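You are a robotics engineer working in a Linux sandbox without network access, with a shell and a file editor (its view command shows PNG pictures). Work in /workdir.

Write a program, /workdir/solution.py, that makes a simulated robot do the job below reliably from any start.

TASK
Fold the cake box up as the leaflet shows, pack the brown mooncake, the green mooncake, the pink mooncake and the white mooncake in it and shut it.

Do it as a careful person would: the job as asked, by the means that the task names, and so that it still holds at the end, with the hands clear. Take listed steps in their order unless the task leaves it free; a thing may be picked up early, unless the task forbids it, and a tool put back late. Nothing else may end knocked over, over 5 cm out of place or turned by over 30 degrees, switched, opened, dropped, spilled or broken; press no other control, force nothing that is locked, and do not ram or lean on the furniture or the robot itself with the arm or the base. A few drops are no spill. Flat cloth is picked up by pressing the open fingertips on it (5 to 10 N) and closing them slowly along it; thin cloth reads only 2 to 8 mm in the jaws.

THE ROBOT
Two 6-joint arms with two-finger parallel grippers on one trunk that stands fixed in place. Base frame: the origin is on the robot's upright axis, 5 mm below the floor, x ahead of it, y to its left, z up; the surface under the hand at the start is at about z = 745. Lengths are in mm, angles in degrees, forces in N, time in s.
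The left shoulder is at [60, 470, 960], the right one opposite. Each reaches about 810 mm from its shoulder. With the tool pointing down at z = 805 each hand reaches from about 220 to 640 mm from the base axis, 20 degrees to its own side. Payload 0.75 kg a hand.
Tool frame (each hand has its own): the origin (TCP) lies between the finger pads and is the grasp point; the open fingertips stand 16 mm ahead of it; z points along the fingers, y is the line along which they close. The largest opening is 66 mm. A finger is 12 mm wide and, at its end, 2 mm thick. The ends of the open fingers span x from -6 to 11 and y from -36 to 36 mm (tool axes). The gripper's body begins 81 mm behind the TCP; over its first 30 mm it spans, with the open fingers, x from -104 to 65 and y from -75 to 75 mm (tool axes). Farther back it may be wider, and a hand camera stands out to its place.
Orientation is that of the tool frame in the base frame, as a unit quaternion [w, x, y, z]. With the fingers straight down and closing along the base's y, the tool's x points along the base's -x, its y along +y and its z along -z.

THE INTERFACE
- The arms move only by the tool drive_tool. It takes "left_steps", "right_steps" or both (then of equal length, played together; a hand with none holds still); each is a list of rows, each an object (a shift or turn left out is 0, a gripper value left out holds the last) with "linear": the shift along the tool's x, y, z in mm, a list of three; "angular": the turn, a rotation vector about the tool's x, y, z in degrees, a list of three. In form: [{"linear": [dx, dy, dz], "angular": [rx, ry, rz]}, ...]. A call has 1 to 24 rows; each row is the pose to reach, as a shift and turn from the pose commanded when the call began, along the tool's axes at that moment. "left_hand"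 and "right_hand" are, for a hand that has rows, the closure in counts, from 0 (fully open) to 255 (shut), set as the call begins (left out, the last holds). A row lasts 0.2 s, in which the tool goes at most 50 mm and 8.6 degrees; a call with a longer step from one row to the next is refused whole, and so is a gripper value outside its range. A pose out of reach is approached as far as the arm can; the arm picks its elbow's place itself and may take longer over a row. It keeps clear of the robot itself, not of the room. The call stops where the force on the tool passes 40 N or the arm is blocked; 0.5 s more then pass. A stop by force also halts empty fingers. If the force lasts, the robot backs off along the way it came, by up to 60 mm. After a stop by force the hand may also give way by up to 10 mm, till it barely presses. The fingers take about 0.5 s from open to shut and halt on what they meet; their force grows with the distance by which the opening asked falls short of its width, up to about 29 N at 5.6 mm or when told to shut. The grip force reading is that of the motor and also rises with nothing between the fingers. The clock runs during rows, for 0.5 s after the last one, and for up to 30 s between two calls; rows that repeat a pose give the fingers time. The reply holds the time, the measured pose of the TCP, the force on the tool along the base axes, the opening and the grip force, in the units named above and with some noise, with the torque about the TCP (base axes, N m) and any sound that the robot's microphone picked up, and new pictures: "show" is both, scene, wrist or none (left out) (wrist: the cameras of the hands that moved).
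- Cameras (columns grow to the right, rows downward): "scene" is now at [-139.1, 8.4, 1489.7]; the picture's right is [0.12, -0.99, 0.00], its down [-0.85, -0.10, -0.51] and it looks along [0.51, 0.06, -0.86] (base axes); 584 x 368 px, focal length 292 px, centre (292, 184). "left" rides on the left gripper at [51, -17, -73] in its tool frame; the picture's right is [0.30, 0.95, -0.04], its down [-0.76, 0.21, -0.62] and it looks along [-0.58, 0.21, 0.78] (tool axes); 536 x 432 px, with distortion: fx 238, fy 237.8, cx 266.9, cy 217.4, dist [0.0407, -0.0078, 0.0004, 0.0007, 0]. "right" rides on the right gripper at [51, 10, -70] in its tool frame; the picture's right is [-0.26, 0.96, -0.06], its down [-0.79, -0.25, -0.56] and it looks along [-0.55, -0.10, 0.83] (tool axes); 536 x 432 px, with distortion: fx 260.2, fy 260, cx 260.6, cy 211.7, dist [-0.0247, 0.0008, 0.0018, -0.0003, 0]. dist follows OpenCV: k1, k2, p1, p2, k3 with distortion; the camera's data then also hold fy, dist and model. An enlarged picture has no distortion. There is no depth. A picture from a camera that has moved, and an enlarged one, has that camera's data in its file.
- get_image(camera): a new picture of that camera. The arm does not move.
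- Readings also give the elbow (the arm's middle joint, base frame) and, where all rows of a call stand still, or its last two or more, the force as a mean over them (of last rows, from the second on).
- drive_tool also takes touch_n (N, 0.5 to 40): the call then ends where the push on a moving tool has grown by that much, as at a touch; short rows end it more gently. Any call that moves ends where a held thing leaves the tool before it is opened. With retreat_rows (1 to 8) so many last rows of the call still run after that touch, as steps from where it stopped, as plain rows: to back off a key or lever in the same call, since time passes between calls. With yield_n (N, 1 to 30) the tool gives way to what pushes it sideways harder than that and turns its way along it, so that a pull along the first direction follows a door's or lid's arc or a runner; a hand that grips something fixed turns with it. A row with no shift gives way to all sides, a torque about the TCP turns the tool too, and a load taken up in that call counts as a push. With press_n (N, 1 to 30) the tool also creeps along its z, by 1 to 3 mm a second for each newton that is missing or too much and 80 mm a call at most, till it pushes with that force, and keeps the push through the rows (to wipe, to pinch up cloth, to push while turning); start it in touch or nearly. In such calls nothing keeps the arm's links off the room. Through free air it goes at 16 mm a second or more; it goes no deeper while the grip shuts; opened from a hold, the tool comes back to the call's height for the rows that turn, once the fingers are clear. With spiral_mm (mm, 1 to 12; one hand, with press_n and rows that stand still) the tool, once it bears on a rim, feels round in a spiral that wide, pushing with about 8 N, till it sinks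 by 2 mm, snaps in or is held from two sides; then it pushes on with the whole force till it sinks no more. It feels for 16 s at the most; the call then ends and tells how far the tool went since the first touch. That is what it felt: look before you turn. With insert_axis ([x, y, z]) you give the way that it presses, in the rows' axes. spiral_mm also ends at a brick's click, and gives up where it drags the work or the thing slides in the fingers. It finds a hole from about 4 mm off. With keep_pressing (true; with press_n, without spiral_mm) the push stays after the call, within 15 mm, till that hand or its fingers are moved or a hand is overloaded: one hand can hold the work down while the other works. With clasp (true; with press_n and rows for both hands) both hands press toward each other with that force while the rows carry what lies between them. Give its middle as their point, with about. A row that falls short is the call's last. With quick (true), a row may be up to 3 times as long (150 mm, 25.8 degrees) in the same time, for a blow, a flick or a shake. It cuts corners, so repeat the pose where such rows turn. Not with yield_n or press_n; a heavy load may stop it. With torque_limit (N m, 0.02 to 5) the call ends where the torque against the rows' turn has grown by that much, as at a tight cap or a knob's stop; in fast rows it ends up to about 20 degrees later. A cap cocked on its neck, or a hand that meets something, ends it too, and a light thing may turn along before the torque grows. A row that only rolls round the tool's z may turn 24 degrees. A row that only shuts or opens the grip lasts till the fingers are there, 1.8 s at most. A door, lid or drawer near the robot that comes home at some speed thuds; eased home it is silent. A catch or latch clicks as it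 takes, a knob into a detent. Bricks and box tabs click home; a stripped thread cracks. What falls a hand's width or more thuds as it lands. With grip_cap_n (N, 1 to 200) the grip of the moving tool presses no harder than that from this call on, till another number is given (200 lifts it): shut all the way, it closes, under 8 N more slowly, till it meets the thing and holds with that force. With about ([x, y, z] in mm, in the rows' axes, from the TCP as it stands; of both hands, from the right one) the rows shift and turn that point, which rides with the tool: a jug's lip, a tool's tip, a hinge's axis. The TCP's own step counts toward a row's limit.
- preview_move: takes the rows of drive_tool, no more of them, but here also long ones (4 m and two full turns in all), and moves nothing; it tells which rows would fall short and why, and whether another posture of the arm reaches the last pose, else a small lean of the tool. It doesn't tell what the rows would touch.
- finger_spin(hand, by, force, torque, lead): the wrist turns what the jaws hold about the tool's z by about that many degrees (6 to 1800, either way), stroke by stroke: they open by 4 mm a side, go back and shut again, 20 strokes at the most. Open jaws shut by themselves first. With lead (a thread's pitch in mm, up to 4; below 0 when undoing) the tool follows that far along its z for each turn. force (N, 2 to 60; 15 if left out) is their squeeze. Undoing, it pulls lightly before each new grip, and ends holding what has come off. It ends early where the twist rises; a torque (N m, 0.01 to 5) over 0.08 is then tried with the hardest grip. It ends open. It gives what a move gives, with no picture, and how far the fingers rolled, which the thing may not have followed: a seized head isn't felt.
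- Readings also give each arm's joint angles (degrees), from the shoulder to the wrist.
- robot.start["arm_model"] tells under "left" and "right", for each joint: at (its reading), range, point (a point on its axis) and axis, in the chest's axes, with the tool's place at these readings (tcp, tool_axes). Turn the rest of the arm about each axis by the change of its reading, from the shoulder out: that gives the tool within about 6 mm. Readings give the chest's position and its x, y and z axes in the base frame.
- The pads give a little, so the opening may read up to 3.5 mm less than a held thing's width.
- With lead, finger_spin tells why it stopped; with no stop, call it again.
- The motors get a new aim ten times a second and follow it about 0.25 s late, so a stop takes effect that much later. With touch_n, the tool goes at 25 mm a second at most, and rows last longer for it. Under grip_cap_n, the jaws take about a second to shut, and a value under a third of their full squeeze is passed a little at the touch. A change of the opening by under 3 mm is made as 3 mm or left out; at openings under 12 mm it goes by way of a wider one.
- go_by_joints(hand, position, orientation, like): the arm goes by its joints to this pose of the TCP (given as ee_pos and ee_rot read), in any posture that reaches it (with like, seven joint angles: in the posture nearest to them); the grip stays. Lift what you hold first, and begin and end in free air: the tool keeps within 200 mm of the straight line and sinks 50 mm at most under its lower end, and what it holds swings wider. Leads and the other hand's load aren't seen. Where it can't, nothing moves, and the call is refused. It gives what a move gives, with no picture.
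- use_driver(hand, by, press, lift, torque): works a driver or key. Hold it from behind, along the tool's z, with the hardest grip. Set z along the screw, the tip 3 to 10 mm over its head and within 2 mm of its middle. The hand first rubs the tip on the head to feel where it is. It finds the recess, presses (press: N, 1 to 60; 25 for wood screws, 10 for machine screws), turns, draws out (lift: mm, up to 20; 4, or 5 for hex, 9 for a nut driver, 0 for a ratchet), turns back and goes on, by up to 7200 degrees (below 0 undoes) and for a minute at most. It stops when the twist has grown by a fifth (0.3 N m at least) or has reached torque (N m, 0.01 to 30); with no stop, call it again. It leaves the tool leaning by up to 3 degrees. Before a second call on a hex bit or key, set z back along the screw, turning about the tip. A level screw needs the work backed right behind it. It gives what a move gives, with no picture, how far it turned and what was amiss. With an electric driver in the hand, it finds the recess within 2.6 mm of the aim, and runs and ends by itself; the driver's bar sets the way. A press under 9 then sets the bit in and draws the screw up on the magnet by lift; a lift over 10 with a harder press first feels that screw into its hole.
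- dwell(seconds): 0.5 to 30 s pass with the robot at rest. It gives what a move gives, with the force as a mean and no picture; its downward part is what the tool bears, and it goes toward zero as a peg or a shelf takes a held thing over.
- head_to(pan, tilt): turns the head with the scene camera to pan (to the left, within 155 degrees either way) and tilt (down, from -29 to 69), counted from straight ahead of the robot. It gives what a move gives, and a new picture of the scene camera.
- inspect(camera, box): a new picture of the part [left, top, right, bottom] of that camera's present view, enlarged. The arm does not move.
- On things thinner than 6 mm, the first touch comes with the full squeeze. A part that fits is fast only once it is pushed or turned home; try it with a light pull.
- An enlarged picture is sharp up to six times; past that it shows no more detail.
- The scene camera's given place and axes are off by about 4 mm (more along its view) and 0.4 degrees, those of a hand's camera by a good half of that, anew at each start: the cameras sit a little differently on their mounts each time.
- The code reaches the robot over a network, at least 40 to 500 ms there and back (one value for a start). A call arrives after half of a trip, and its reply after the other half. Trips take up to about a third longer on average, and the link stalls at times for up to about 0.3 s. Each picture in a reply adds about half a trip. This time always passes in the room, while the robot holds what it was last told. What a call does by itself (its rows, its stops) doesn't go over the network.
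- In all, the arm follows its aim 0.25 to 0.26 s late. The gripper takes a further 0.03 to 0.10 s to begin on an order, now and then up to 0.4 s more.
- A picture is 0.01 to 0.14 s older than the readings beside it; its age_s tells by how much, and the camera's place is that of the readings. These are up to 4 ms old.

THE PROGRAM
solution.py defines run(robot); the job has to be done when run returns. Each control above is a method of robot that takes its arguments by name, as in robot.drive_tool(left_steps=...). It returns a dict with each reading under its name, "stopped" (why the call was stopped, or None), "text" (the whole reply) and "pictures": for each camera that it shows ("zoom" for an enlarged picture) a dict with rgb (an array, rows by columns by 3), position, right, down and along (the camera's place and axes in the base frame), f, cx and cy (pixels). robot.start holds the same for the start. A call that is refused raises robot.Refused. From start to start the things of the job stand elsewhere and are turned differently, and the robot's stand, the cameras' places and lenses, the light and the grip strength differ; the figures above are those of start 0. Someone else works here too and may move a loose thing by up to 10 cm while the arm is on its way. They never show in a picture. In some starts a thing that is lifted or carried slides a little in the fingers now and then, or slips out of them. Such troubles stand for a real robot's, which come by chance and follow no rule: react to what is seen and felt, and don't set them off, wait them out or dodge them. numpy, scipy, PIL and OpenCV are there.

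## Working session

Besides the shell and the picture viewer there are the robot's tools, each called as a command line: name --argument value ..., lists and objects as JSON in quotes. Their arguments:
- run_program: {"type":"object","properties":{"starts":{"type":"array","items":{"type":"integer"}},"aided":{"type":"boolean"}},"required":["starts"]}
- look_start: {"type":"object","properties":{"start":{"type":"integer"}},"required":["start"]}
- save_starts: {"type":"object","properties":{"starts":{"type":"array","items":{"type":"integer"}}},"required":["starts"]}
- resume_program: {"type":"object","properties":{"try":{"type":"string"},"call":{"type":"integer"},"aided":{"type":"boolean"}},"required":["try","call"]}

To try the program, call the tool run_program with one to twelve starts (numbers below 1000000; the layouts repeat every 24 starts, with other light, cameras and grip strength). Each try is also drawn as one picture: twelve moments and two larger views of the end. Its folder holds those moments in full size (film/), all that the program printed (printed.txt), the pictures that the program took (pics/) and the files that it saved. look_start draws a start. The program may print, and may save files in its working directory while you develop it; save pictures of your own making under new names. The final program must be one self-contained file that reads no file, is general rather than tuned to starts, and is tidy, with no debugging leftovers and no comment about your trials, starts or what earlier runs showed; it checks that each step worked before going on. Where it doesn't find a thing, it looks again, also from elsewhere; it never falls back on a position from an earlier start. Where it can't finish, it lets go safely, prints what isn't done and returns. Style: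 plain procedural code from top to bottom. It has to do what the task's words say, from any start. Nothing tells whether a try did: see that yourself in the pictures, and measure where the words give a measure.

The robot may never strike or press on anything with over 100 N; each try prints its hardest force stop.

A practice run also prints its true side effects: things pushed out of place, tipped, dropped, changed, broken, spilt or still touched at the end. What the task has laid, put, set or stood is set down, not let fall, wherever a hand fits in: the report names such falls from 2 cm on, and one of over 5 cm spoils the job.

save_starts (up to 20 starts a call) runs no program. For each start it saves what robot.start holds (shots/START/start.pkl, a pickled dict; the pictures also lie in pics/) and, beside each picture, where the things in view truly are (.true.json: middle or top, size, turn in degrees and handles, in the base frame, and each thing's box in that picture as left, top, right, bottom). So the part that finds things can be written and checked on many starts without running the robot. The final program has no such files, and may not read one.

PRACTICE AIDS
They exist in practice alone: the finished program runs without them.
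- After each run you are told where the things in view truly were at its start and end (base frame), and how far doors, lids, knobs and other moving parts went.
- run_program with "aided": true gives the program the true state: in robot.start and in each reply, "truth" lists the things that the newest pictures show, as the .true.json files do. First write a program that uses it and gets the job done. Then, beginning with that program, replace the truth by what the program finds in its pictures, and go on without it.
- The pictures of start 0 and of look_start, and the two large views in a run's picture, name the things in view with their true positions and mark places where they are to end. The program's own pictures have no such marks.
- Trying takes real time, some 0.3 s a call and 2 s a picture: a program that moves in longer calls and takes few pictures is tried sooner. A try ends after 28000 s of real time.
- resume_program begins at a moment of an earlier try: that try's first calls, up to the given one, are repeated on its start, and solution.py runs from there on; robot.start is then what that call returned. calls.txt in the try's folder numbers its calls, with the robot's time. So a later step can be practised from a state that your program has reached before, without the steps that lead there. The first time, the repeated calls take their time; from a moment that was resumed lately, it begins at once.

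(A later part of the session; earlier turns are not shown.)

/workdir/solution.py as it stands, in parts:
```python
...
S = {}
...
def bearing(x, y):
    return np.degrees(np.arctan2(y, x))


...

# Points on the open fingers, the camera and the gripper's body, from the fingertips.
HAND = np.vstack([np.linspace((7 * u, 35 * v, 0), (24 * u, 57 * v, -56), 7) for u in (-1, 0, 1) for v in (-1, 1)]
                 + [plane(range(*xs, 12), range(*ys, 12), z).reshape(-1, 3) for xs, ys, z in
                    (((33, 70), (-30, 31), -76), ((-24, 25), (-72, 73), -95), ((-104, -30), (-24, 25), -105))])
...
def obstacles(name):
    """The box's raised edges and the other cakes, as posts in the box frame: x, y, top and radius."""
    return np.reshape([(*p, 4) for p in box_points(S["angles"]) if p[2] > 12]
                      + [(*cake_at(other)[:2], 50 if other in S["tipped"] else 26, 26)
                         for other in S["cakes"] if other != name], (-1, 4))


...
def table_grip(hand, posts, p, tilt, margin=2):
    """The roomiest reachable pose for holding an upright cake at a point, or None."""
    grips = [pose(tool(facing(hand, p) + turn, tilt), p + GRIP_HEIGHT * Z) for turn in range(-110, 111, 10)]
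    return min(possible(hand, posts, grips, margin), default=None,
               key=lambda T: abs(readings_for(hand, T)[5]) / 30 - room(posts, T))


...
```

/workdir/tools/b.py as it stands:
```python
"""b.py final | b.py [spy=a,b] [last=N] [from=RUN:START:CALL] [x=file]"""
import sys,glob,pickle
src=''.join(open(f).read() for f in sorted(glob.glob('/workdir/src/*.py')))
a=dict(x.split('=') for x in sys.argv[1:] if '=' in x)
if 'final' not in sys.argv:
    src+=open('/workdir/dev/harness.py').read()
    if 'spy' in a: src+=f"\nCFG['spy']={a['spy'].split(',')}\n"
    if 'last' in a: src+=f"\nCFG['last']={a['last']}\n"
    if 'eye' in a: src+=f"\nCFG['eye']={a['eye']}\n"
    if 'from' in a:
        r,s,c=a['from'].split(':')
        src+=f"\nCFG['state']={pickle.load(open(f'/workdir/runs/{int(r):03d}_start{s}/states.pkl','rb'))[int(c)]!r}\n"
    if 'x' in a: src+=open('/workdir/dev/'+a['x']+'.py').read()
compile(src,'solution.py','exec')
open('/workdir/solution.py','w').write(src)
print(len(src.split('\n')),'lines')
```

run_program --starts '[4826,4833,4829,4819,4832]' --aided true

```text
start 4826: the program ran to its end; ended at 2358 s after 1120 calls; force stops 0; side effects: none; picture: runs/105_start4826/film.png
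truly, at the start (base frame, mm): cake box middle [381.0, 364.0, 745.0], turned -17.0 degrees; brown mooncake middle [579.0, 56.0, 758.0], turned -123.0 degrees; cake box inside top [381.0, 366.0, 747.0], turned -17.0 degrees; green mooncake middle [510.0, 165.0, 758.0], turned -58.0 degrees; pink mooncake middle [605.0, -133.0, 758.0], turned 92.0 degrees; white mooncake middle [420.0, 26.0, 758.0], turned 105.0 degrees; cake box left side middle [274.0, 397.0, 745.0], turned to -0.0 degrees (shut 90.0, open 0.0); cake box front wall middle [351.0, 267.0, 745.0], turned to -0.0 degrees (shut 90.0, open 0.0); cake box wall top middle [343.0, 239.0, 745.0], turned to -0.0 degrees (shut 90.0, open 0.0); cake box left front ear middle [244.0, 299.0, 745.0], turned to -0.0 degrees (shut 90.0, open 0.0); cake box back wall middle [410.0, 462.0, 745.0], turned to -0.0 degrees (shut 90.0, open 0.0); cake box inner wall middle [335.0, 212.0, 745.0], turned to -0.0 degrees (shut 90.0, open 0.0); cake box right side middle [488.0, 332.0, 745.0], turned to -0.0 degrees (shut 90.0, open 0.0); cake box left back ear middle [303.0, 494.0, 745.0], turned to 0.0 degrees (shut 90.0, open 0.0); cake box right front ear middle [459.0, 234.0, 745.0], turned to -0.0 degrees (shut 90.0, open 0.0); cake box right back ear middle [518.0, 430.0, 745.0], turned to 0.0 degrees (shut 90.0, open 0.0)
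truly, at the end (base frame, mm): cake box middle [390.0, 42.0, 794.0], turned -93.0 degrees; brown mooncake middle [343.0, -114.0, 758.0], turned -140.0 degrees; cake box inside top [392.0, 41.0, 794.0], turned -93.0 degrees; green mooncake middle [533.0, -144.0, 758.0], turned -115.0 degrees; pink mooncake middle [605.0, -133.0, 758.0], turned 92.0 degrees; white mooncake middle [515.0, -223.0, 758.0], turned 80.0 degrees
truly, parts that move: cake box left side turns from 90 (shut) to 0 (open) degrees: -0 at the start, -0 to 141.1 on the way, 88.9 at the end; cake box front wall turns from 90 (shut) to 0 (open) degrees: -0 at the start, -2 to 92.7 on the way, 89.5 at the end; cake box wall top turns from 90 (shut) to 0 (open) degrees: -0 at the start, -0.1 to 89.2 on the way, 84.4 at the end; cake box left front ear turns from 90 (shut) to 0 (open) degrees: -0 at the start, -13.5 to 147.7 on the way, 89.6 at the end; cake box back wall turns from 90 (shut) to 0 (open) degrees: -0 at the start, -2 to 90.5 on the way, 38.9 at the end; cake box inner wall turns from 90 (shut) to 0 (open) degrees: -0 at the start, -0 to 122.2 on the way, 94.7 at the end; cake box right side turns from 90 (shut) to 0 (open) degrees: -0 at the start, -0 to 142.6 on the way, 89.9 at the end; cake box left back ear turns from 90 (shut) to 0 (open) degrees: 0 at the start, -13.5 to 148.2 on the way, 84.8 at the end
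FAILED 1120 RuntimeError("the box doesn't look as it should")

start 4833: the program ran to its end; ended at 2183 s after 960 calls; force stops 0; side effects: none; picture: runs/105_start4833/film.png
truly, at the start (base frame, mm): cake box middle [428.0, 171.0, 737.0], turned 41.0 degrees; brown mooncake middle [642.0, -82.0, 748.0], turned 98.0 degrees; cake box inside top [427.0, 172.0, 739.0], turned 41.0 degrees; green mooncake middle [296.0, -74.0, 748.0], turned 46.0 degrees; pink mooncake middle [396.0, -180.0, 748.0], turned 100.0 degrees; white mooncake middle [465.0, -273.0, 748.0], turned -97.0 degrees; cake box left side middle [344.0, 97.0, 737.0], turned to 0.0 degrees (shut 90.0, open 0.0); cake box left back ear middle [277.0, 173.0, 737.0], turned to 0.0 degrees (shut 90.0, open 0.0); cake box back wall middle [360.0, 248.0, 737.0], turned to -0.0 degrees (shut 90.0, open 0.0); cake box left front ear middle [412.0, 20.0, 737.0], turned to -0.0 degrees (shut 90.0, open 0.0); cake box left lid wing middle [218.0, 256.0, 737.0], turned to 0.0 degrees (shut 90.0, open 0.0); cake box front wall middle [496.0, 94.0, 737.0], turned to -0.0 degrees (shut 90.0, open 0.0); cake box lid middle [296.0, 320.0, 737.0], turned to -0.0 degrees (shut 90.0, open 0.0); cake box wall top middle [515.0, 73.0, 737.0], turned to -0.0 degrees (shut 90.0, open 0.0); cake box right side middle [512.0, 245.0, 737.0], turned to -0.0 degrees (shut 90.0, open 0.0); cake box inner wall middle [534.0, 52.0, 737.0], turned to -0.0 degrees (shut 90.0, open 0.0)
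truly, at the end (base frame, mm): cake box middle [422.0, -26.0, 737.0], turned -2.0 degrees
truly, parts that move: cake box left side turns from 90 (shut) to 0 (open) degrees: 0 at the start, 0 to 145 on the way, 88.9 at the end; cake box left back ear turns from 90 (shut) to 0 (open) degrees: 0 at the start, -23.8 to 148.2 on the way, 89.7 at the end; cake box back wall turns from 90 (shut) to 0 (open) degrees: -0 at the start, -2.5 to 90.5 on the way, 87.6 at the end; cake box left front ear turns from 90 (shut) to 0 (open) degrees: -0 at the start, -23.9 to 148 on the way, 89.6 at the end; cake box left lid wing turns from 90 (shut) to 0 (open) degrees: 0 at the start, 0 to 153.1 on the way, 88.9 at the end; cake box front wall turns from 90 (shut) to 0 (open) degrees: -0 at the start, -4.3 to 92.2 on the way, 89.5 at the end; cake box lid turns from 90 (shut) to 0 (open) degrees: -0 at the start, -0.2 to 93.4 on the way, 93.4 at the end; cake box wall top turns from 90 (shut) to 0 (open) degrees: -0 at the start, -0.1 to 83.5 on the way, 79.4 at the end
done

start 4829: the program ran to its end; ended at 1992 s after 1080 calls; force stops 0; side effects: none; picture: runs/105_start4829/film.png
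truly, at the start (base frame, mm): cake box middle [491.0, 219.0, 748.0], turned 15.0 degrees; brown mooncake middle [327.0, -81.0, 759.0], turned 70.0 degrees; cake box inside top [490.0, 221.0, 749.0], turned 15.0 degrees; green mooncake middle [458.0, -127.0, 759.0], turned 52.0 degrees; pink mooncake middle [326.0, -142.0, 759.0], turned 121.0 degrees; white mooncake middle [308.0, 86.0, 759.0], turned -141.0 degrees; cake box left side middle [383.0, 190.0, 748.0], turned to -0.0 degrees (shut 90.0, open 0.0); cake box left back ear middle [356.0, 288.0, 748.0], turned to 0.0 degrees (shut 90.0, open 0.0); cake box back wall middle [464.0, 318.0, 748.0], turned to -0.0 degrees (shut 90.0, open 0.0); cake box left front ear middle [410.0, 91.0, 748.0], turned to -0.0 degrees (shut 90.0, open 0.0); cake box front wall middle [518.0, 121.0, 748.0], turned to -0.0 degrees (shut 90.0, open 0.0); cake box wall top middle [525.0, 93.0, 748.0], turned to -0.0 degrees (shut 90.0, open 0.0); cake box left lid wing middle [340.0, 388.0, 748.0], turned to 0.0 degrees (shut 90.0, open 0.0); cake box right side middle [599.0, 249.0, 748.0], turned to -0.0 degrees (shut 90.0, open 0.0); cake box inner wall middle [533.0, 66.0, 748.0], turned to -0.0 degrees (shut 90.0, open 0.0); cake box lid middle [439.0, 412.0, 748.0], turned to 0.0 degrees (shut 90.0, open 0.0)
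truly, at the end (base frame, mm): cake box middle [424.0, -27.0, 748.0], turned -2.0 degrees
truly, parts that move: cake box left side turns from 90 (shut) to 0 (open) degrees: -0 at the start, -0 to 143.4 on the way, 88.8 at the end; cake box left back ear turns from 90 (shut) to 0 (open) degrees: 0 at the start, -19.9 to 148.1 on the way, 89.8 at the end; cake box back wall turns from 90 (shut) to 0 (open) degrees: -0 at the start, -2.5 to 90.5 on the way, 87.6 at the end; cake box left front ear turns from 90 (shut) to 0 (open) degrees: -0 at the start, -19.9 to 147.7 on the way, 89.6 at the end; cake box front wall turns from 90 (shut) to 0 (open) degrees: -0 at the start, -3.6 to 93.2 on the way, 89.6 at the end; cake box wall top turns from 90 (shut) to 0 (open) degrees: -0 at the start, -0.3 to 82 on the way, 78.6 at the end; cake box left lid wing turns from 90 (shut) to 0 (open) degrees: 0 at the start, 0 to 157.6 on the way, 92.4 at the end; cake box right side turns from 90 (shut) to 0 (open) degrees: -0 at the start, -0 to 140.8 on the way, 89.4 at the end
done

start 4819: the program ran to its end; ended at 2324 s after 973 calls; force stops 0; side effects: none; picture: runs/105_start4819/film.png
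truly, at the start (base frame, mm): cake box middle [445.0, 139.0, 735.0], turned -22.0 degrees; brown mooncake middle [321.0, -91.0, 747.0], turned 128.0 degrees; cake box inside top [445.0, 141.0, 736.0], turned -22.0 degrees; green mooncake middle [432.0, -260.0, 747.0], turned 152.0 degrees; pink mooncake middle [500.0, -95.0, 747.0], turned -105.0 degrees; white mooncake middle [281.0, -143.0, 747.0], turned -46.0 degrees; cake box left front ear middle [302.0, 87.0, 735.0], turned to -0.0 degrees (shut 90.0, open 0.0); cake box left side middle [341.0, 182.0, 735.0], turned to -0.0 degrees (shut 90.0, open 0.0); cake box front wall middle [406.0, 45.0, 735.0], turned to -0.0 degrees (shut 90.0, open 0.0); cake box wall top middle [395.0, 18.0, 735.0], turned to -0.0 degrees (shut 90.0, open 0.0); cake box inner wall middle [384.0, -8.0, 735.0], turned to -0.0 degrees (shut 90.0, open 0.0); cake box left back ear middle [380.0, 276.0, 735.0], turned to 0.0 degrees (shut 90.0, open 0.0); cake box back wall middle [483.0, 234.0, 735.0], turned to -0.0 degrees (shut 90.0, open 0.0); cake box right front ear middle [509.0, 2.0, 735.0], turned to -0.0 degrees (shut 90.0, open 0.0); cake box right side middle [548.0, 97.0, 735.0], turned to -0.0 degrees (shut 90.0, open 0.0); cake box right back ear middle [587.0, 191.0, 735.0], turned to 0.0 degrees (shut 90.0, open 0.0)
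truly, at the end (base frame, mm): cake box middle [426.0, -27.0, 735.0], turned -2.0 degrees; cake box inside top [426.0, -25.0, 736.0], turned -2.0 degrees
truly, parts that move: cake box left front ear turns from 90 (shut) to 0 (open) degrees: -0 at the start, -17.6 to 147.6 on the way, 89.6 at the end; cake box left side turns from 90 (shut) to 0 (open) degrees: -0 at the start, -0 to 142.6 on the way, 88.9 at the end; cake box front wall turns from 90 (shut) to 0 (open) degrees: -0 at the start, -2.2 to 91.3 on the way, 89.5 at the end; cake box wall top turns from 90 (shut) to 0 (open) degrees: -0 at the start, -0.1 to 83 on the way, 80.9 at the end; cake box inner wall turns from 90 (shut) to 0 (open) degrees: -0 at the start, -0 to 121.7 on the way, 98.2 at the end; cake box left back ear turns from 90 (shut) to 0 (open) degrees: 0 at the start, -17.6 to 148.3 on the way, 89.5 at the end; cake box back wall turns from 90 (shut) to 0 (open) degrees: -0 at the start, -2.2 to 90.5 on the way, 88.2 at the end; cake box right front ear turns from 90 (shut) to 0 (open) degrees: -0 at the start, -16.3 to 147.7 on the way, 89.6 at the end
done

start 4832: the program ran to its end; ended at 1844 s after 1024 calls; force stops 0; side effects: none; picture: runs/105_start4832/film.png
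truly, at the start (base frame, mm): cake box middle [490.0, 354.0, 737.0], turned 23.0 degrees; brown mooncake middle [445.0, 134.0, 748.0], turned 106.0 degrees; cake box inside top [489.0, 355.0, 738.0], turned 23.0 degrees; green mooncake middle [389.0, 42.0, 748.0], turned -179.0 degrees; pink mooncake middle [512.0, 0.0, 748.0], turned 134.0 degrees; white mooncake middle [312.0, 213.0, 748.0], turned 155.0 degrees; cake box left back ear middle [347.0, 405.0, 737.0], turned to 0.0 degrees (shut 90.0, open 0.0); cake box back wall middle [450.0, 448.0, 737.0], turned to -0.0 degrees (shut 90.0, open 0.0); cake box left lid wing middle [318.0, 502.0, 737.0], turned to 0.0 degrees (shut 90.0, open 0.0); cake box lid middle [413.0, 538.0, 737.0], turned to 0.0 degrees (shut 90.0, open 0.0); cake box left side middle [386.0, 311.0, 737.0], turned to -0.0 degrees (shut 90.0, open 0.0); cake box right back ear middle [554.0, 491.0, 737.0], turned to 0.0 degrees (shut 90.0, open 0.0); cake box right lid wing middle [506.0, 580.0, 737.0], turned to 0.0 degrees (shut 90.0, open 0.0); cake box lid flap middle [378.0, 623.0, 737.0], turned to 0.0 degrees (shut 90.0, open 0.0); cake box right side middle [593.0, 397.0, 737.0], turned to -0.0 degrees (shut 90.0, open 0.0); cake box left front ear middle [426.0, 216.0, 737.0], turned to -0.0 degrees (shut 90.0, open 0.0)
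truly, at the end (base frame, mm): cake box middle [429.0, -20.0, 737.0], turned 0.0 degrees; brown mooncake middle [461.0, 16.0, 751.0], turned 150.0 degrees; cake box inside top [429.0, -18.0, 738.0], turned 0.0 degrees; green mooncake middle [542.0, -71.0, 748.0], turned -177.0 degrees; pink mooncake middle [397.0, 18.0, 751.0], turned 148.0 degrees; white mooncake middle [560.0, -3.0, 748.0], turned -165.0 degrees; cake box lid flap middle [428.0, 200.0, 882.0], turned to 62.3 degrees (shut 90.0, open 0.0); cake box left lid wing middle [345.0, 140.0, 832.0], turned to 88.0 degrees (shut 90.0, open 0.0)
truly, parts that move: cake box left back ear turns from 90 (shut) to 0 (open) degrees: 0 at the start, -20.1 to 148.4 on the way, 84.7 at the end; cake box back wall turns from 90 (shut) to 0 (open) degrees: -0 at the start, -2.1 to 90.5 on the way, 38.4 at the end; cake box left lid wing turns from 90 (shut) to 0 (open) degrees: 0 at the start, 0 to 152.8 on the way, 88 at the end; cake box lid turns from 90 (shut) to 0 (open) degrees: 0 at the start, 0 to 15.6 on the way, 2.5 at the end; cake box left side turns from 90 (shut) to 0 (open) degrees: -0 at the start, -0 to 143.6 on the way, 88.9 at the end; cake box right back ear turns from 90 (shut) to 0 (open) degrees: 0 at the start, -18.1 to 148.3 on the way, 84.7 at the end; cake box right lid wing turns from 90 (shut) to 0 (open) degrees: 0 at the start, 0 to 154.7 on the way, 89.4 at the end; cake box lid flap turns from 90 (shut) to 0 (open) degrees: 0 at the start, 0 to 111.1 on the way, 62.3 at the end
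FAILED 1024 RuntimeError("the green mooncake doesn't get in")
```

```bash
cd /workdir && grep -n "== step 6" runs/105_start4826/report.txt; awk '/== step 6/{f=1} f' runs/105_start4826/report.txt | cut -c1-190 | head -90
```

```text
484:758 == step 6 t1568 real 2039
758 == step 6 t1568 real 2039
758 !! INJECT far
760 . drag_box:1302 | r 22.5,-74.3,28.0 e 0.5,-1.2,-0.5 g24/0 F 0,0,0
761 . drag_box:1303 | r 22.1,-74.7,27.0 e 0.1,-1.6,-1.5 g9/15 F -0,0,0
762 . drag_box:1304 | r 72.9,-69.8,28.2 e 0.2,-0.3,-0.3 g9/15 F -0,0,-0
763 . drag_box:1305 | r 73.1,-69.8,28.2 e 0.4,-0.3,-0.3 g24/0 F -0,0,0
768 L move_box:1339 t1592 at 430,-19,1 m0.02 LS89 RS89 LF90 RF90 LB85 RB86 FW90 WT84 IW95 BW37 LID4(-0) LW89 RW90 FL54 | box 0,5,-2 y0 t0
769 L survey:947 t1592 at 430,-20,0 m0.01 LS89 RS89 LF90 RF90 LB85 RB86 FW90 WT84 IW95 BW36 LID4(-0) LW89 RW90 FL54 | box 0,6,-2 y1 t0
772 K 470 0.59@606,-142 0.52@533,-152 0.30@543,-28
772 S pink 606,-142(1,-9) green 533,-152(0,-8) white 514,-232(-1,-9) brown 543,-28(2,-8)
774 . centred:1034 | r 114.1,-9.7,57.5 e 0.8,-1.7,-1.5 g66/0 F 0,0,-1
775 . carry:1082 | r 110.6,-5.6,6.7 e -0.7,0.4,-2.3 g66/0 F 0,0,-1
776 . carry:1083 | r 109.8,-6.1,3.8 e -1.5,-0.1,-5.2 g48/4 F 1,1,-1
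777 . convey:1063 | r 111.3,-8.1,74.4 e -0.0,-2.1,-2.8 g48/4 F 2,2,-5
778 !! INJECT stop
779 . convey:1070 | r 112.3,-5.0,17.7 e 1.0,1.0,8.7 g48/4 F -1,-1,5
779 !! attempt failed carry blocked
780 . let_go:425 | r 111.6,-5.2,34.6 e -0.3,2.4,11.5 g54/0 F -1,-1,2 R 18,14,-5
781 . let_go:425 | r 109.9,-22.2,68.7 e 0.4,2.2,10.5 g66/0 F -0,-0,1
787 L survey:947 t1635 at 433,-15,-4 m0.01 LS89 RS89 LF90 RF90 LB85 RB86 FW90 WT84 IW95 BW31 LID4(-1) LW89 RW90 FL54 | box -0,6,-2 y0 t0
789 K 726 0.48@533,-153 0.47@606,-142 0.36@514,-232 0.27@547,-21
789 S green 533,-153(0,-9) pink 606,-142(1,-9) white 514,-232(-1,-9) brown 547,-21(2,-8)*
791 . centred:1034 | r 114.7,-0.1,53.7 e 0.6,-2.7,-5.3 g66/0 F 0,0,0
792 . carry:1082 | r 110.9,4.4,6.1 e -1.1,-0.1,-2.9 g66/0 F -0,-0,-2
793 . carry:1083 | r 112.0,6.9,4.8 e 0.1,2.5,-4.2 g48/3 F 1,1,-0
796 . convey:1066 | r -128.3,57.6,16.0 e 9.2,2.9,7.0 g58/5 F 2,1,1
797 . carry:1089 | r -137.0,55.9,9.3 e 0.5,1.2,0.3 g66/0 F -0,-0,-1
798 . carry:1090 | r -150.8,44.5,44.6 e 0.6,0.6,-0.0 g66/0 F -0,-0,2
807 L survey:947 t1674 at 194,123,-93 m0.04 LS75(89) RS109 LF-24(90) RF-24 LB17(84) RB-31 FW-24 WT-24 IW-24 BW16 LID-2 LW102(89) RW88 FL3 | box 1,46,39 y3 t32
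809 S green 533,-153(0,-9) pink 606,-142(1,-9) brown 297,1(0,-5) white 514,-232(-1,-9)
811 . centred:1034 | r 116.8,109.8,58.1 e 0.1,1.1,-0.9 g66/0 F 0,-0,1
812 . carry:1082 | r 117.7,107.6,7.1 e 1.1,-1.1,-1.9 g66/0 F 0,0,0
813 . carry:1083 | r 117.2,107.0,6.3 e 0.6,-1.6,-2.7 g44/4 F -0,0,-0
815 . convey:1065 | r 188.9,138.2,46.4 e 1.1,0.0,-0.5 g44/4 F 1,-0,1
815 !! INJECT stop
816 . convey:1070 | r 119.2,108.3,2.8 e 2.6,-0.4,-6.2 g44/3 F -1,1,-0
816 !! attempt failed carry blocked
817 . let_go:425 | r 124.2,106.0,1.1 e 4.0,-2.2,-7.7 g50/0 F -1,0,-4
818 . let_go:425 | r 132.1,109.2,37.8 e 5.3,1.2,-9.4 g66/0 F -2,1,-5
824 L survey:947 t1745 at 194,123,-93 m0.02 LS75(89) RS109 LF-24(90) RF-24 LB17(84) RB-31 FW-24 WT-24 IW-24 BW17 LID-2 LW102(89) RW88 FL3 | box 0,46,39 y3 t32
826 S brown 296,-1(-1,-5)* green 533,-153(0,-9) pink 606,-142(1,-9) white 514,-232(-1,-9)
828 . centred:1034 | r 119.1,109.2,58.1 e 0.8,0.8,-0.9 g66/0 F 0,-0,0
829 . carry:1082 | r 118.4,109.5,7.7 e 0.2,0.0,-1.3 g66/0 F 0,-0,1
830 . carry:1083 | r 120.2,109.0,5.1 e 1.9,-0.4,-3.9 g44/4 F -0,0,-0
832 . convey:1065 | r 234.7,159.1,27.0 e -0.2,0.8,-0.0 g44/4 F 1,-0,1
833 . convey:1066 | r 235.5,158.9,7.5 e 0.6,0.5,-1.5 g44/4 F 0,0,0
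834 . carry:1089 | r 235.5,158.9,7.5 e 0.6,0.5,-1.5 g54/0 F 0,0,0
835 . carry:1090 | r 240.5,154.9,47.1 e -0.6,0.1,0.2 g54/0 F -1,1,-1
839 L survey:947 t1776 at 194,128,-93 m0.05 LS75(89) RS109 LF-24(90) RF-24 LB17(84) RB-31 FW-24 WT-24 IW-24 BW17 LID-2 LW102(89) RW88 FL3 | box 1,49,38 y3 t31
841 S brown 342,-118(-1,-6) green 533,-153(0,-9) pink 606,-142(1,-9) white 514,-232(-1,-9)
843 . centred:1034 | r 238.2,161.4,59.1 e 0.8,-0.0,0.1 g66/0 F 0,-0,1
844 . carry:1082 | r 237.3,161.4,8.8 e 0.0,-0.1,-0.2 g66/0 F 1,-1,2
845 . carry:1083 | r 237.1,161.5,8.7 e -0.2,0.1,-0.3 g44/4 F 0,-0,1
846 . convey:1063 | r 237.5,160.6,26.3 e 0.1,-0.9,-0.7 g44/3 F -0,0,-1
847 . convey:1065 | r 239.4,159.9,26.8 e -0.0,0.3,-0.2 g44/3 F -0,0,-1
847 !! INJECT stop
848 . convey:1070 | r 238.7,161.4,13.0 e 1.4,-0.0,4.0 g44/3 F 2,-2,7
848 !! attempt failed carry blocked
849 . let_go:425 | r 240.0,160.4,24.6 e 0.5,-0.4,5.7 g50/0 F -0,0,-0
850 . let_go:425 | r 246.0,156.4,60.9 e 1.0,-0.4,3.5 g66/0 F 0,-0,0
856 L survey:947 t1808 at 200,127,-93 m0.05 LS75(89) RS109 LF-24(90) RF-24 LB17(84) RB-31 FW-24 WT-24 IW-24 BW15 LID-2 LW102(89) RW88 FL3 | box 1,43,38 y3 t31
858 S brown 344,-118(-1,-7)* green 533,-153(0,-9) pink 606,-142(1,-9) white 514,-232(-1,-9)
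860 . centred:1034 | r 238.0,156.4,58.2 e 0.1,0.3,-0.8 g66/0 F 0,-0,0
861 . carry:1082 | r 236.1,155.4,8.4 e -0.8,-0.7,-0.6 g66/0 F 0,-0,1
862 . carry:1083 | r 238.7,155.1,6.6 e 1.9,-1.0,-2.4 g44/3 F 0,-0,0
863 . convey:1063 | r 236.5,156.2,26.6 e -0.4,0.0,-0.4 g44/3 F -0,0,-1
864 . convey:1065 | r 240.1,151.9,26.6 e 0.0,-0.4,-0.4 g44/4 F 1,-0,1
865 . convey:1066 | r 240.3,152.0,8.1 e 0.2,-0.3,-0.9 g44/3 F 1,-1,2
866 . carry:1089 | r 240.5,151.9,7.4 e 0.4,-0.4,-1.6 g54/0 F 1,-1,2
867 . carry:1090 | r 246.4,147.4,46.8 e 0.5,-0.5,-0.0 g54/0 F -1,0,-1
871 L survey:947 t1836 at 199,126,-93 m0.04 LS75(89) RS109 LF-24(90) RF-24 LB17(84) RB-31 FW-24 WT-24 IW-24 BW15 LID-2 LW102(89) RW88 FL3 | box 0,44,38 y3 t31
873 S brown 339,-120(-1,-6) green 533,-153(0,-9) pink 606,-142(1,-9) white 514,-232(-1,-9)
875 . centred:1034 | r 239.8,152.2,58.9 e 0.1,1.2,-0.1 g66/0 F 1,-1,3
876 . carry:1082 | r 240.6,149.5,6.8 e 1.8,-1.4,-2.2 g66/0 F 1,-1,2
877 . carry:1083 | r 239.3,150.2,6.2 e 0.5,-0.7,-2.8 g44/3 F -1,1,-1
878 . convey:1063 | r 237.9,150.9,26.8 e -0.9,-0.0,-0.2 g44/3 F -0,0,-1
879 . convey:1065 | r 238.9,151.3,27.1 e -0.5,-0.2,0.1 g44/3 F -0,-0,-0
879 !! INJECT stop
880 . convey:1070 | r 239.7,150.7,12.6 e 0.9,-0.1,3.6 g44/4 F 1,-1,6
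880 !! attempt failed carry blocked
881 . let_go:425 | r 240.9,150.1,22.8 e 0.3,0.0,4.3 g50/0 F -0,0,-0
882 . let_go:425 | r 246.9,145.7,61.2 e 0.8,-0.4,4.3 g66/0 F -1,1,-1
888 L survey:947 t1866 at 197,129,-93 m0.05 LS75(89) RS109 LF-24(90) RF-24 LB17(84) RB-31 FW-24 WT-24 IW-24 BW16 LID-2 LW102(89) RW88 FL3 | box 2,47,38 y3 t31
890 S brown 343,-113(-1,-6)* green 533,-153(0,-9) pink 606,-142(1,-9) white 514,-232(-1,-9)
892 . centred:1034 | r 233.5,160.8,58.8 e 0.7,0.1,-0.2 g66/0 F 0,-0,0
893 . carry:1082 | r 231.9,160.0,8.6 e 0.1,-0.7,-0.4 g66/0 F 1,-0,1
894 . carry:1083 | r 233.4,159.9,7.1 e 1.6,-0.8,-1.9 g44/4 F 0,0,0
895 . convey:1063 | r 230.3,161.0,26.4 e -1.5,0.2,-0.6 g44/4 F -0,0,-2
896 . convey:1065 | r 240.1,158.1,26.4 e 0.1,-0.1,-0.6 g44/3 F -0,0,-0
897 . convey:1066 | r 241.7,159.0,8.8 e 1.7,0.8,-0.2 g44/3 F 1,-1,1
```

```bash
cd /workdir && for s in 4833 4829 4819 4832; do echo == $s; grep '!!' runs/105_start$s/report.txt | grep -v "click\|left the tool" | cut -c1-110 | tr '\n' ';'; echo; done
```

```text
== 4833
42 !! INJECT stop;43 !! attempt failed carry blocked;84 !! INJECT stop;85 !! attempt failed carry blocked;126 !! INJECT stop;128 !! attempt failed carry blocked;779 !! INJECT far;798 !! INJECT stop;798 !! attempt failed carry blocked;845 !! INJECT stop;847 !! attempt failed carry blocked;888 !! INJECT stop;890 !! attempt failed carry blocked;
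== 4829
43 !! INJECT stop;44 !! attempt failed carry blocked;85 !! INJECT stop;86 !! attempt failed carry blocked;125 !! INJECT stop;127 !! attempt failed carry blocked;158 !! INJECT stop;160 !! attempt failed carry blocked;882 !! INJECT far;901 !! INJECT stop;903 !! attempt failed carry blocked;934 !! INJECT stop;936 !! attempt failed carry blocked;968 !! INJECT stop;970 !! attempt failed carry blocked;1011 !! INJECT stop;1012 !! attempt failed carry blocked;
== 4819
43 !! INJECT stop;44 !! attempt failed carry blocked;76 !! INJECT stop;77 !! attempt failed carry blocked;118 !! INJECT stop;120 !! attempt failed carry blocked;161 !! INJECT stop;163 !! attempt failed carry blocked;772 !! INJECT far;791 !! INJECT stop;794 !! attempt failed carry blocked;826 !! INJECT stop;828 !! attempt failed carry blocked;860 !! INJECT stop;862 !! attempt failed carry blocked;903 !! INJECT stop;904 !! attempt failed carry blocked;
== 4832
42 !! INJECT stop;43 !! attempt failed carry blocked;84 !! INJECT stop;85 !! attempt failed carry blocked;117 !! INJECT stop;119 !! attempt failed carry blocked;152 !! INJECT stop;154 !! attempt failed carry blocked;821 !! INJECT far;853 !! INJECT stop;855 !! attempt failed carry blocked;913 !! INJECT stop;914 !! attempt failed carry blocked;975 !! INJECT far;991 !! attempt failed pack_cakes the green mooncake doesn't get in;992 !! INJECT far;1008 !! INJECT far;1024 !! FAILED the green mooncake doesn't get in;
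```

```bash
cd /workdir && sed -n '/^def box_points/,/^def /p' solution.py | head -14 && cat > /tmp/e.py <<'E'
import sys;sys.path.insert(0,'tools');from ed import *
sub('''# Points on the open fingers, the camera and the gripper's body, from the fingertips.
HAND = np.vstack([np.linspace((7 * u, 35 * v, 0), (24 * u, 57 * v, -56), 7) for u in (-1, 0, 1) for v in (-1, 1)]
''','''# Points on and between the open fingers, on the camera and on the gripper's body, from the fingertips.
HAND = np.vstack([np.linspace((7 * u, 35 * v, 0), (24 * u, 57 * v, -56), 7) for u in (-1, 0, 1) for v in (-1, 1)]
                 + [np.linspace(-30 * Y, 30 * Y, 13)]
''')
E
python3 /tmp/e.py; python3 tools/b.py final; cat > /tmp/t.py <<'E'
import numpy as np, importlib.util, pickle
def load(p):
    sp=importlib.util.spec_from_file_location('m',p);m=importlib.util.module_from_spec(sp);sp.loader.exec_module(m);return m
k,n,keep=pickle.loads(pickle.load(open('runs/105_start4826/states.pkl','rb'))[758])
ms=[load('dev/final_105.py'),load('solution.py')]
for m in ms:
    m.S.update(keep); m.S['cakes']={}
for y in (40,0,-40,-70,-104,-115,-130):
    row=[]
    for x in (-140,-120,-112,-60,-33,0,33,60,112,116,120,130,145,160):
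        p=np.array([x,y,-3.]);c=''
        for m in ms:
            T=m.table_grip('right',m.obstacles('x'),p,20)
            c+=('   .' if T is None else f'{m.bearing(*T[:2,1])%180:4.0f}')
        row.append(f'{x}:{c}')
    print(y,' |'.join(row))
E
python3 /tmp/t.py
```

```text
def box_points(angles):
    """Points along the edges of all panels, in the box frame."""
    return np.vstack([at(folded(name, angles), np.linspace(a, b, int(np.linalg.norm(b - a) / 10) + 2)[1:])
                      for name in PANELS for a, b, _ in panel_edges(name)])


def plane(xs, ys, z):
1792 lines
40 -140:  90  90 |-120:   .   . |-112: 177   . |-60: 172   . |-33:  50  50 |0: 177 177 |33: 135 135 |60: 172   . |112: 169   . |116:   .   . |120:   .   . |130:   .   . |145:   .   . |160:   .   .
0 -140:   .   . |-120:   .   . |-112: 176   . |-60:   0  80 |-33:  88  88 |0: 175 175 |33:  72  72 |60:  90  90 |112: 176   . |116:   .   . |120:   .   . |130:   .   . |145:  94  94 |160: 113 113
-40 -140:   .   . |-120:   .   . |-112:   .   . |-60:  18   . |-33:   .   . |0:   .   . |33:   .   . |60:   .   . |112:   .   . |116:   .   . |120:   .   . |130:  83  83 |145:  82  82 |160:   1   1
-70 -140:   .   . |-120:   .   . |-112:   .   . |-60:  56   . |-33:  83   . |0: 130   . |33: 127   . |60: 125   . |112:  52  52 |116:  51  51 |120:  51  51 |130:  40  40 |145:  29  29 |160: 179 179
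-104 -140:  33  33 |-120:   .   . |-112:  19  19 |-60:   3   3 |-33:   1   1 |0: 178 178 |33: 175 175 |60:   3   3 |112: 179 179 |116: 179 179 |120: 178 178 |130: 178 178 |145: 177 177 |160: 146 146
-115 -140:  42  42 |-120:  20  20 |-112:  19  19 |-60:   3   3 |-33: 180 180 |0: 167 167 |33: 164 164 |60: 172 172 |112: 168 168 |116: 168 168 |120: 168 168 |130: 167 167 |145: 166 166 |160: 135 135
-130 -140:  31  31 |-120:  18  18 |-112:  17  17 |-60:   1   1 |-33: 178 178 |0: 165 165 |33: 152 152 |60: 150 150 |112: 147 147 |116: 147 147 |120: 146 146 |130: 146 146 |145: 125 125 |160: 124 124
```

```bash
cd /workdir && cp solution.py dev/final_106.py && awk 'length>120' solution.py; grep -n "truth\|open(\|pickle\|INJ\|say(" solution.py; python3 -m pyflakes solution.py 2>/dev/null; sed -n 450,462p solution.py
```

```text
def leaned(hand, T, elbow=46):
    """The pose with the hand leaning toward its shoulder, as far as it takes to keep the elbow bent by this angle."""
    axis = rot(Z, facing(hand, T[:3, 3])) @ -Y
    for angle in np.arange(0, 60, .5):
        U = pose(rot(axis, angle) @ T[:3, :3], T[:3, 3])
        if readings_for(hand, U)[2] > elbow:
            break
    return U

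# ---------------------------------------------------------------- seeing the box

def stated_pose(picture):
    u, _, vt = np.linalg.svd(np.stack([picture["right"], picture["down"], picture["along"]], 1))
```

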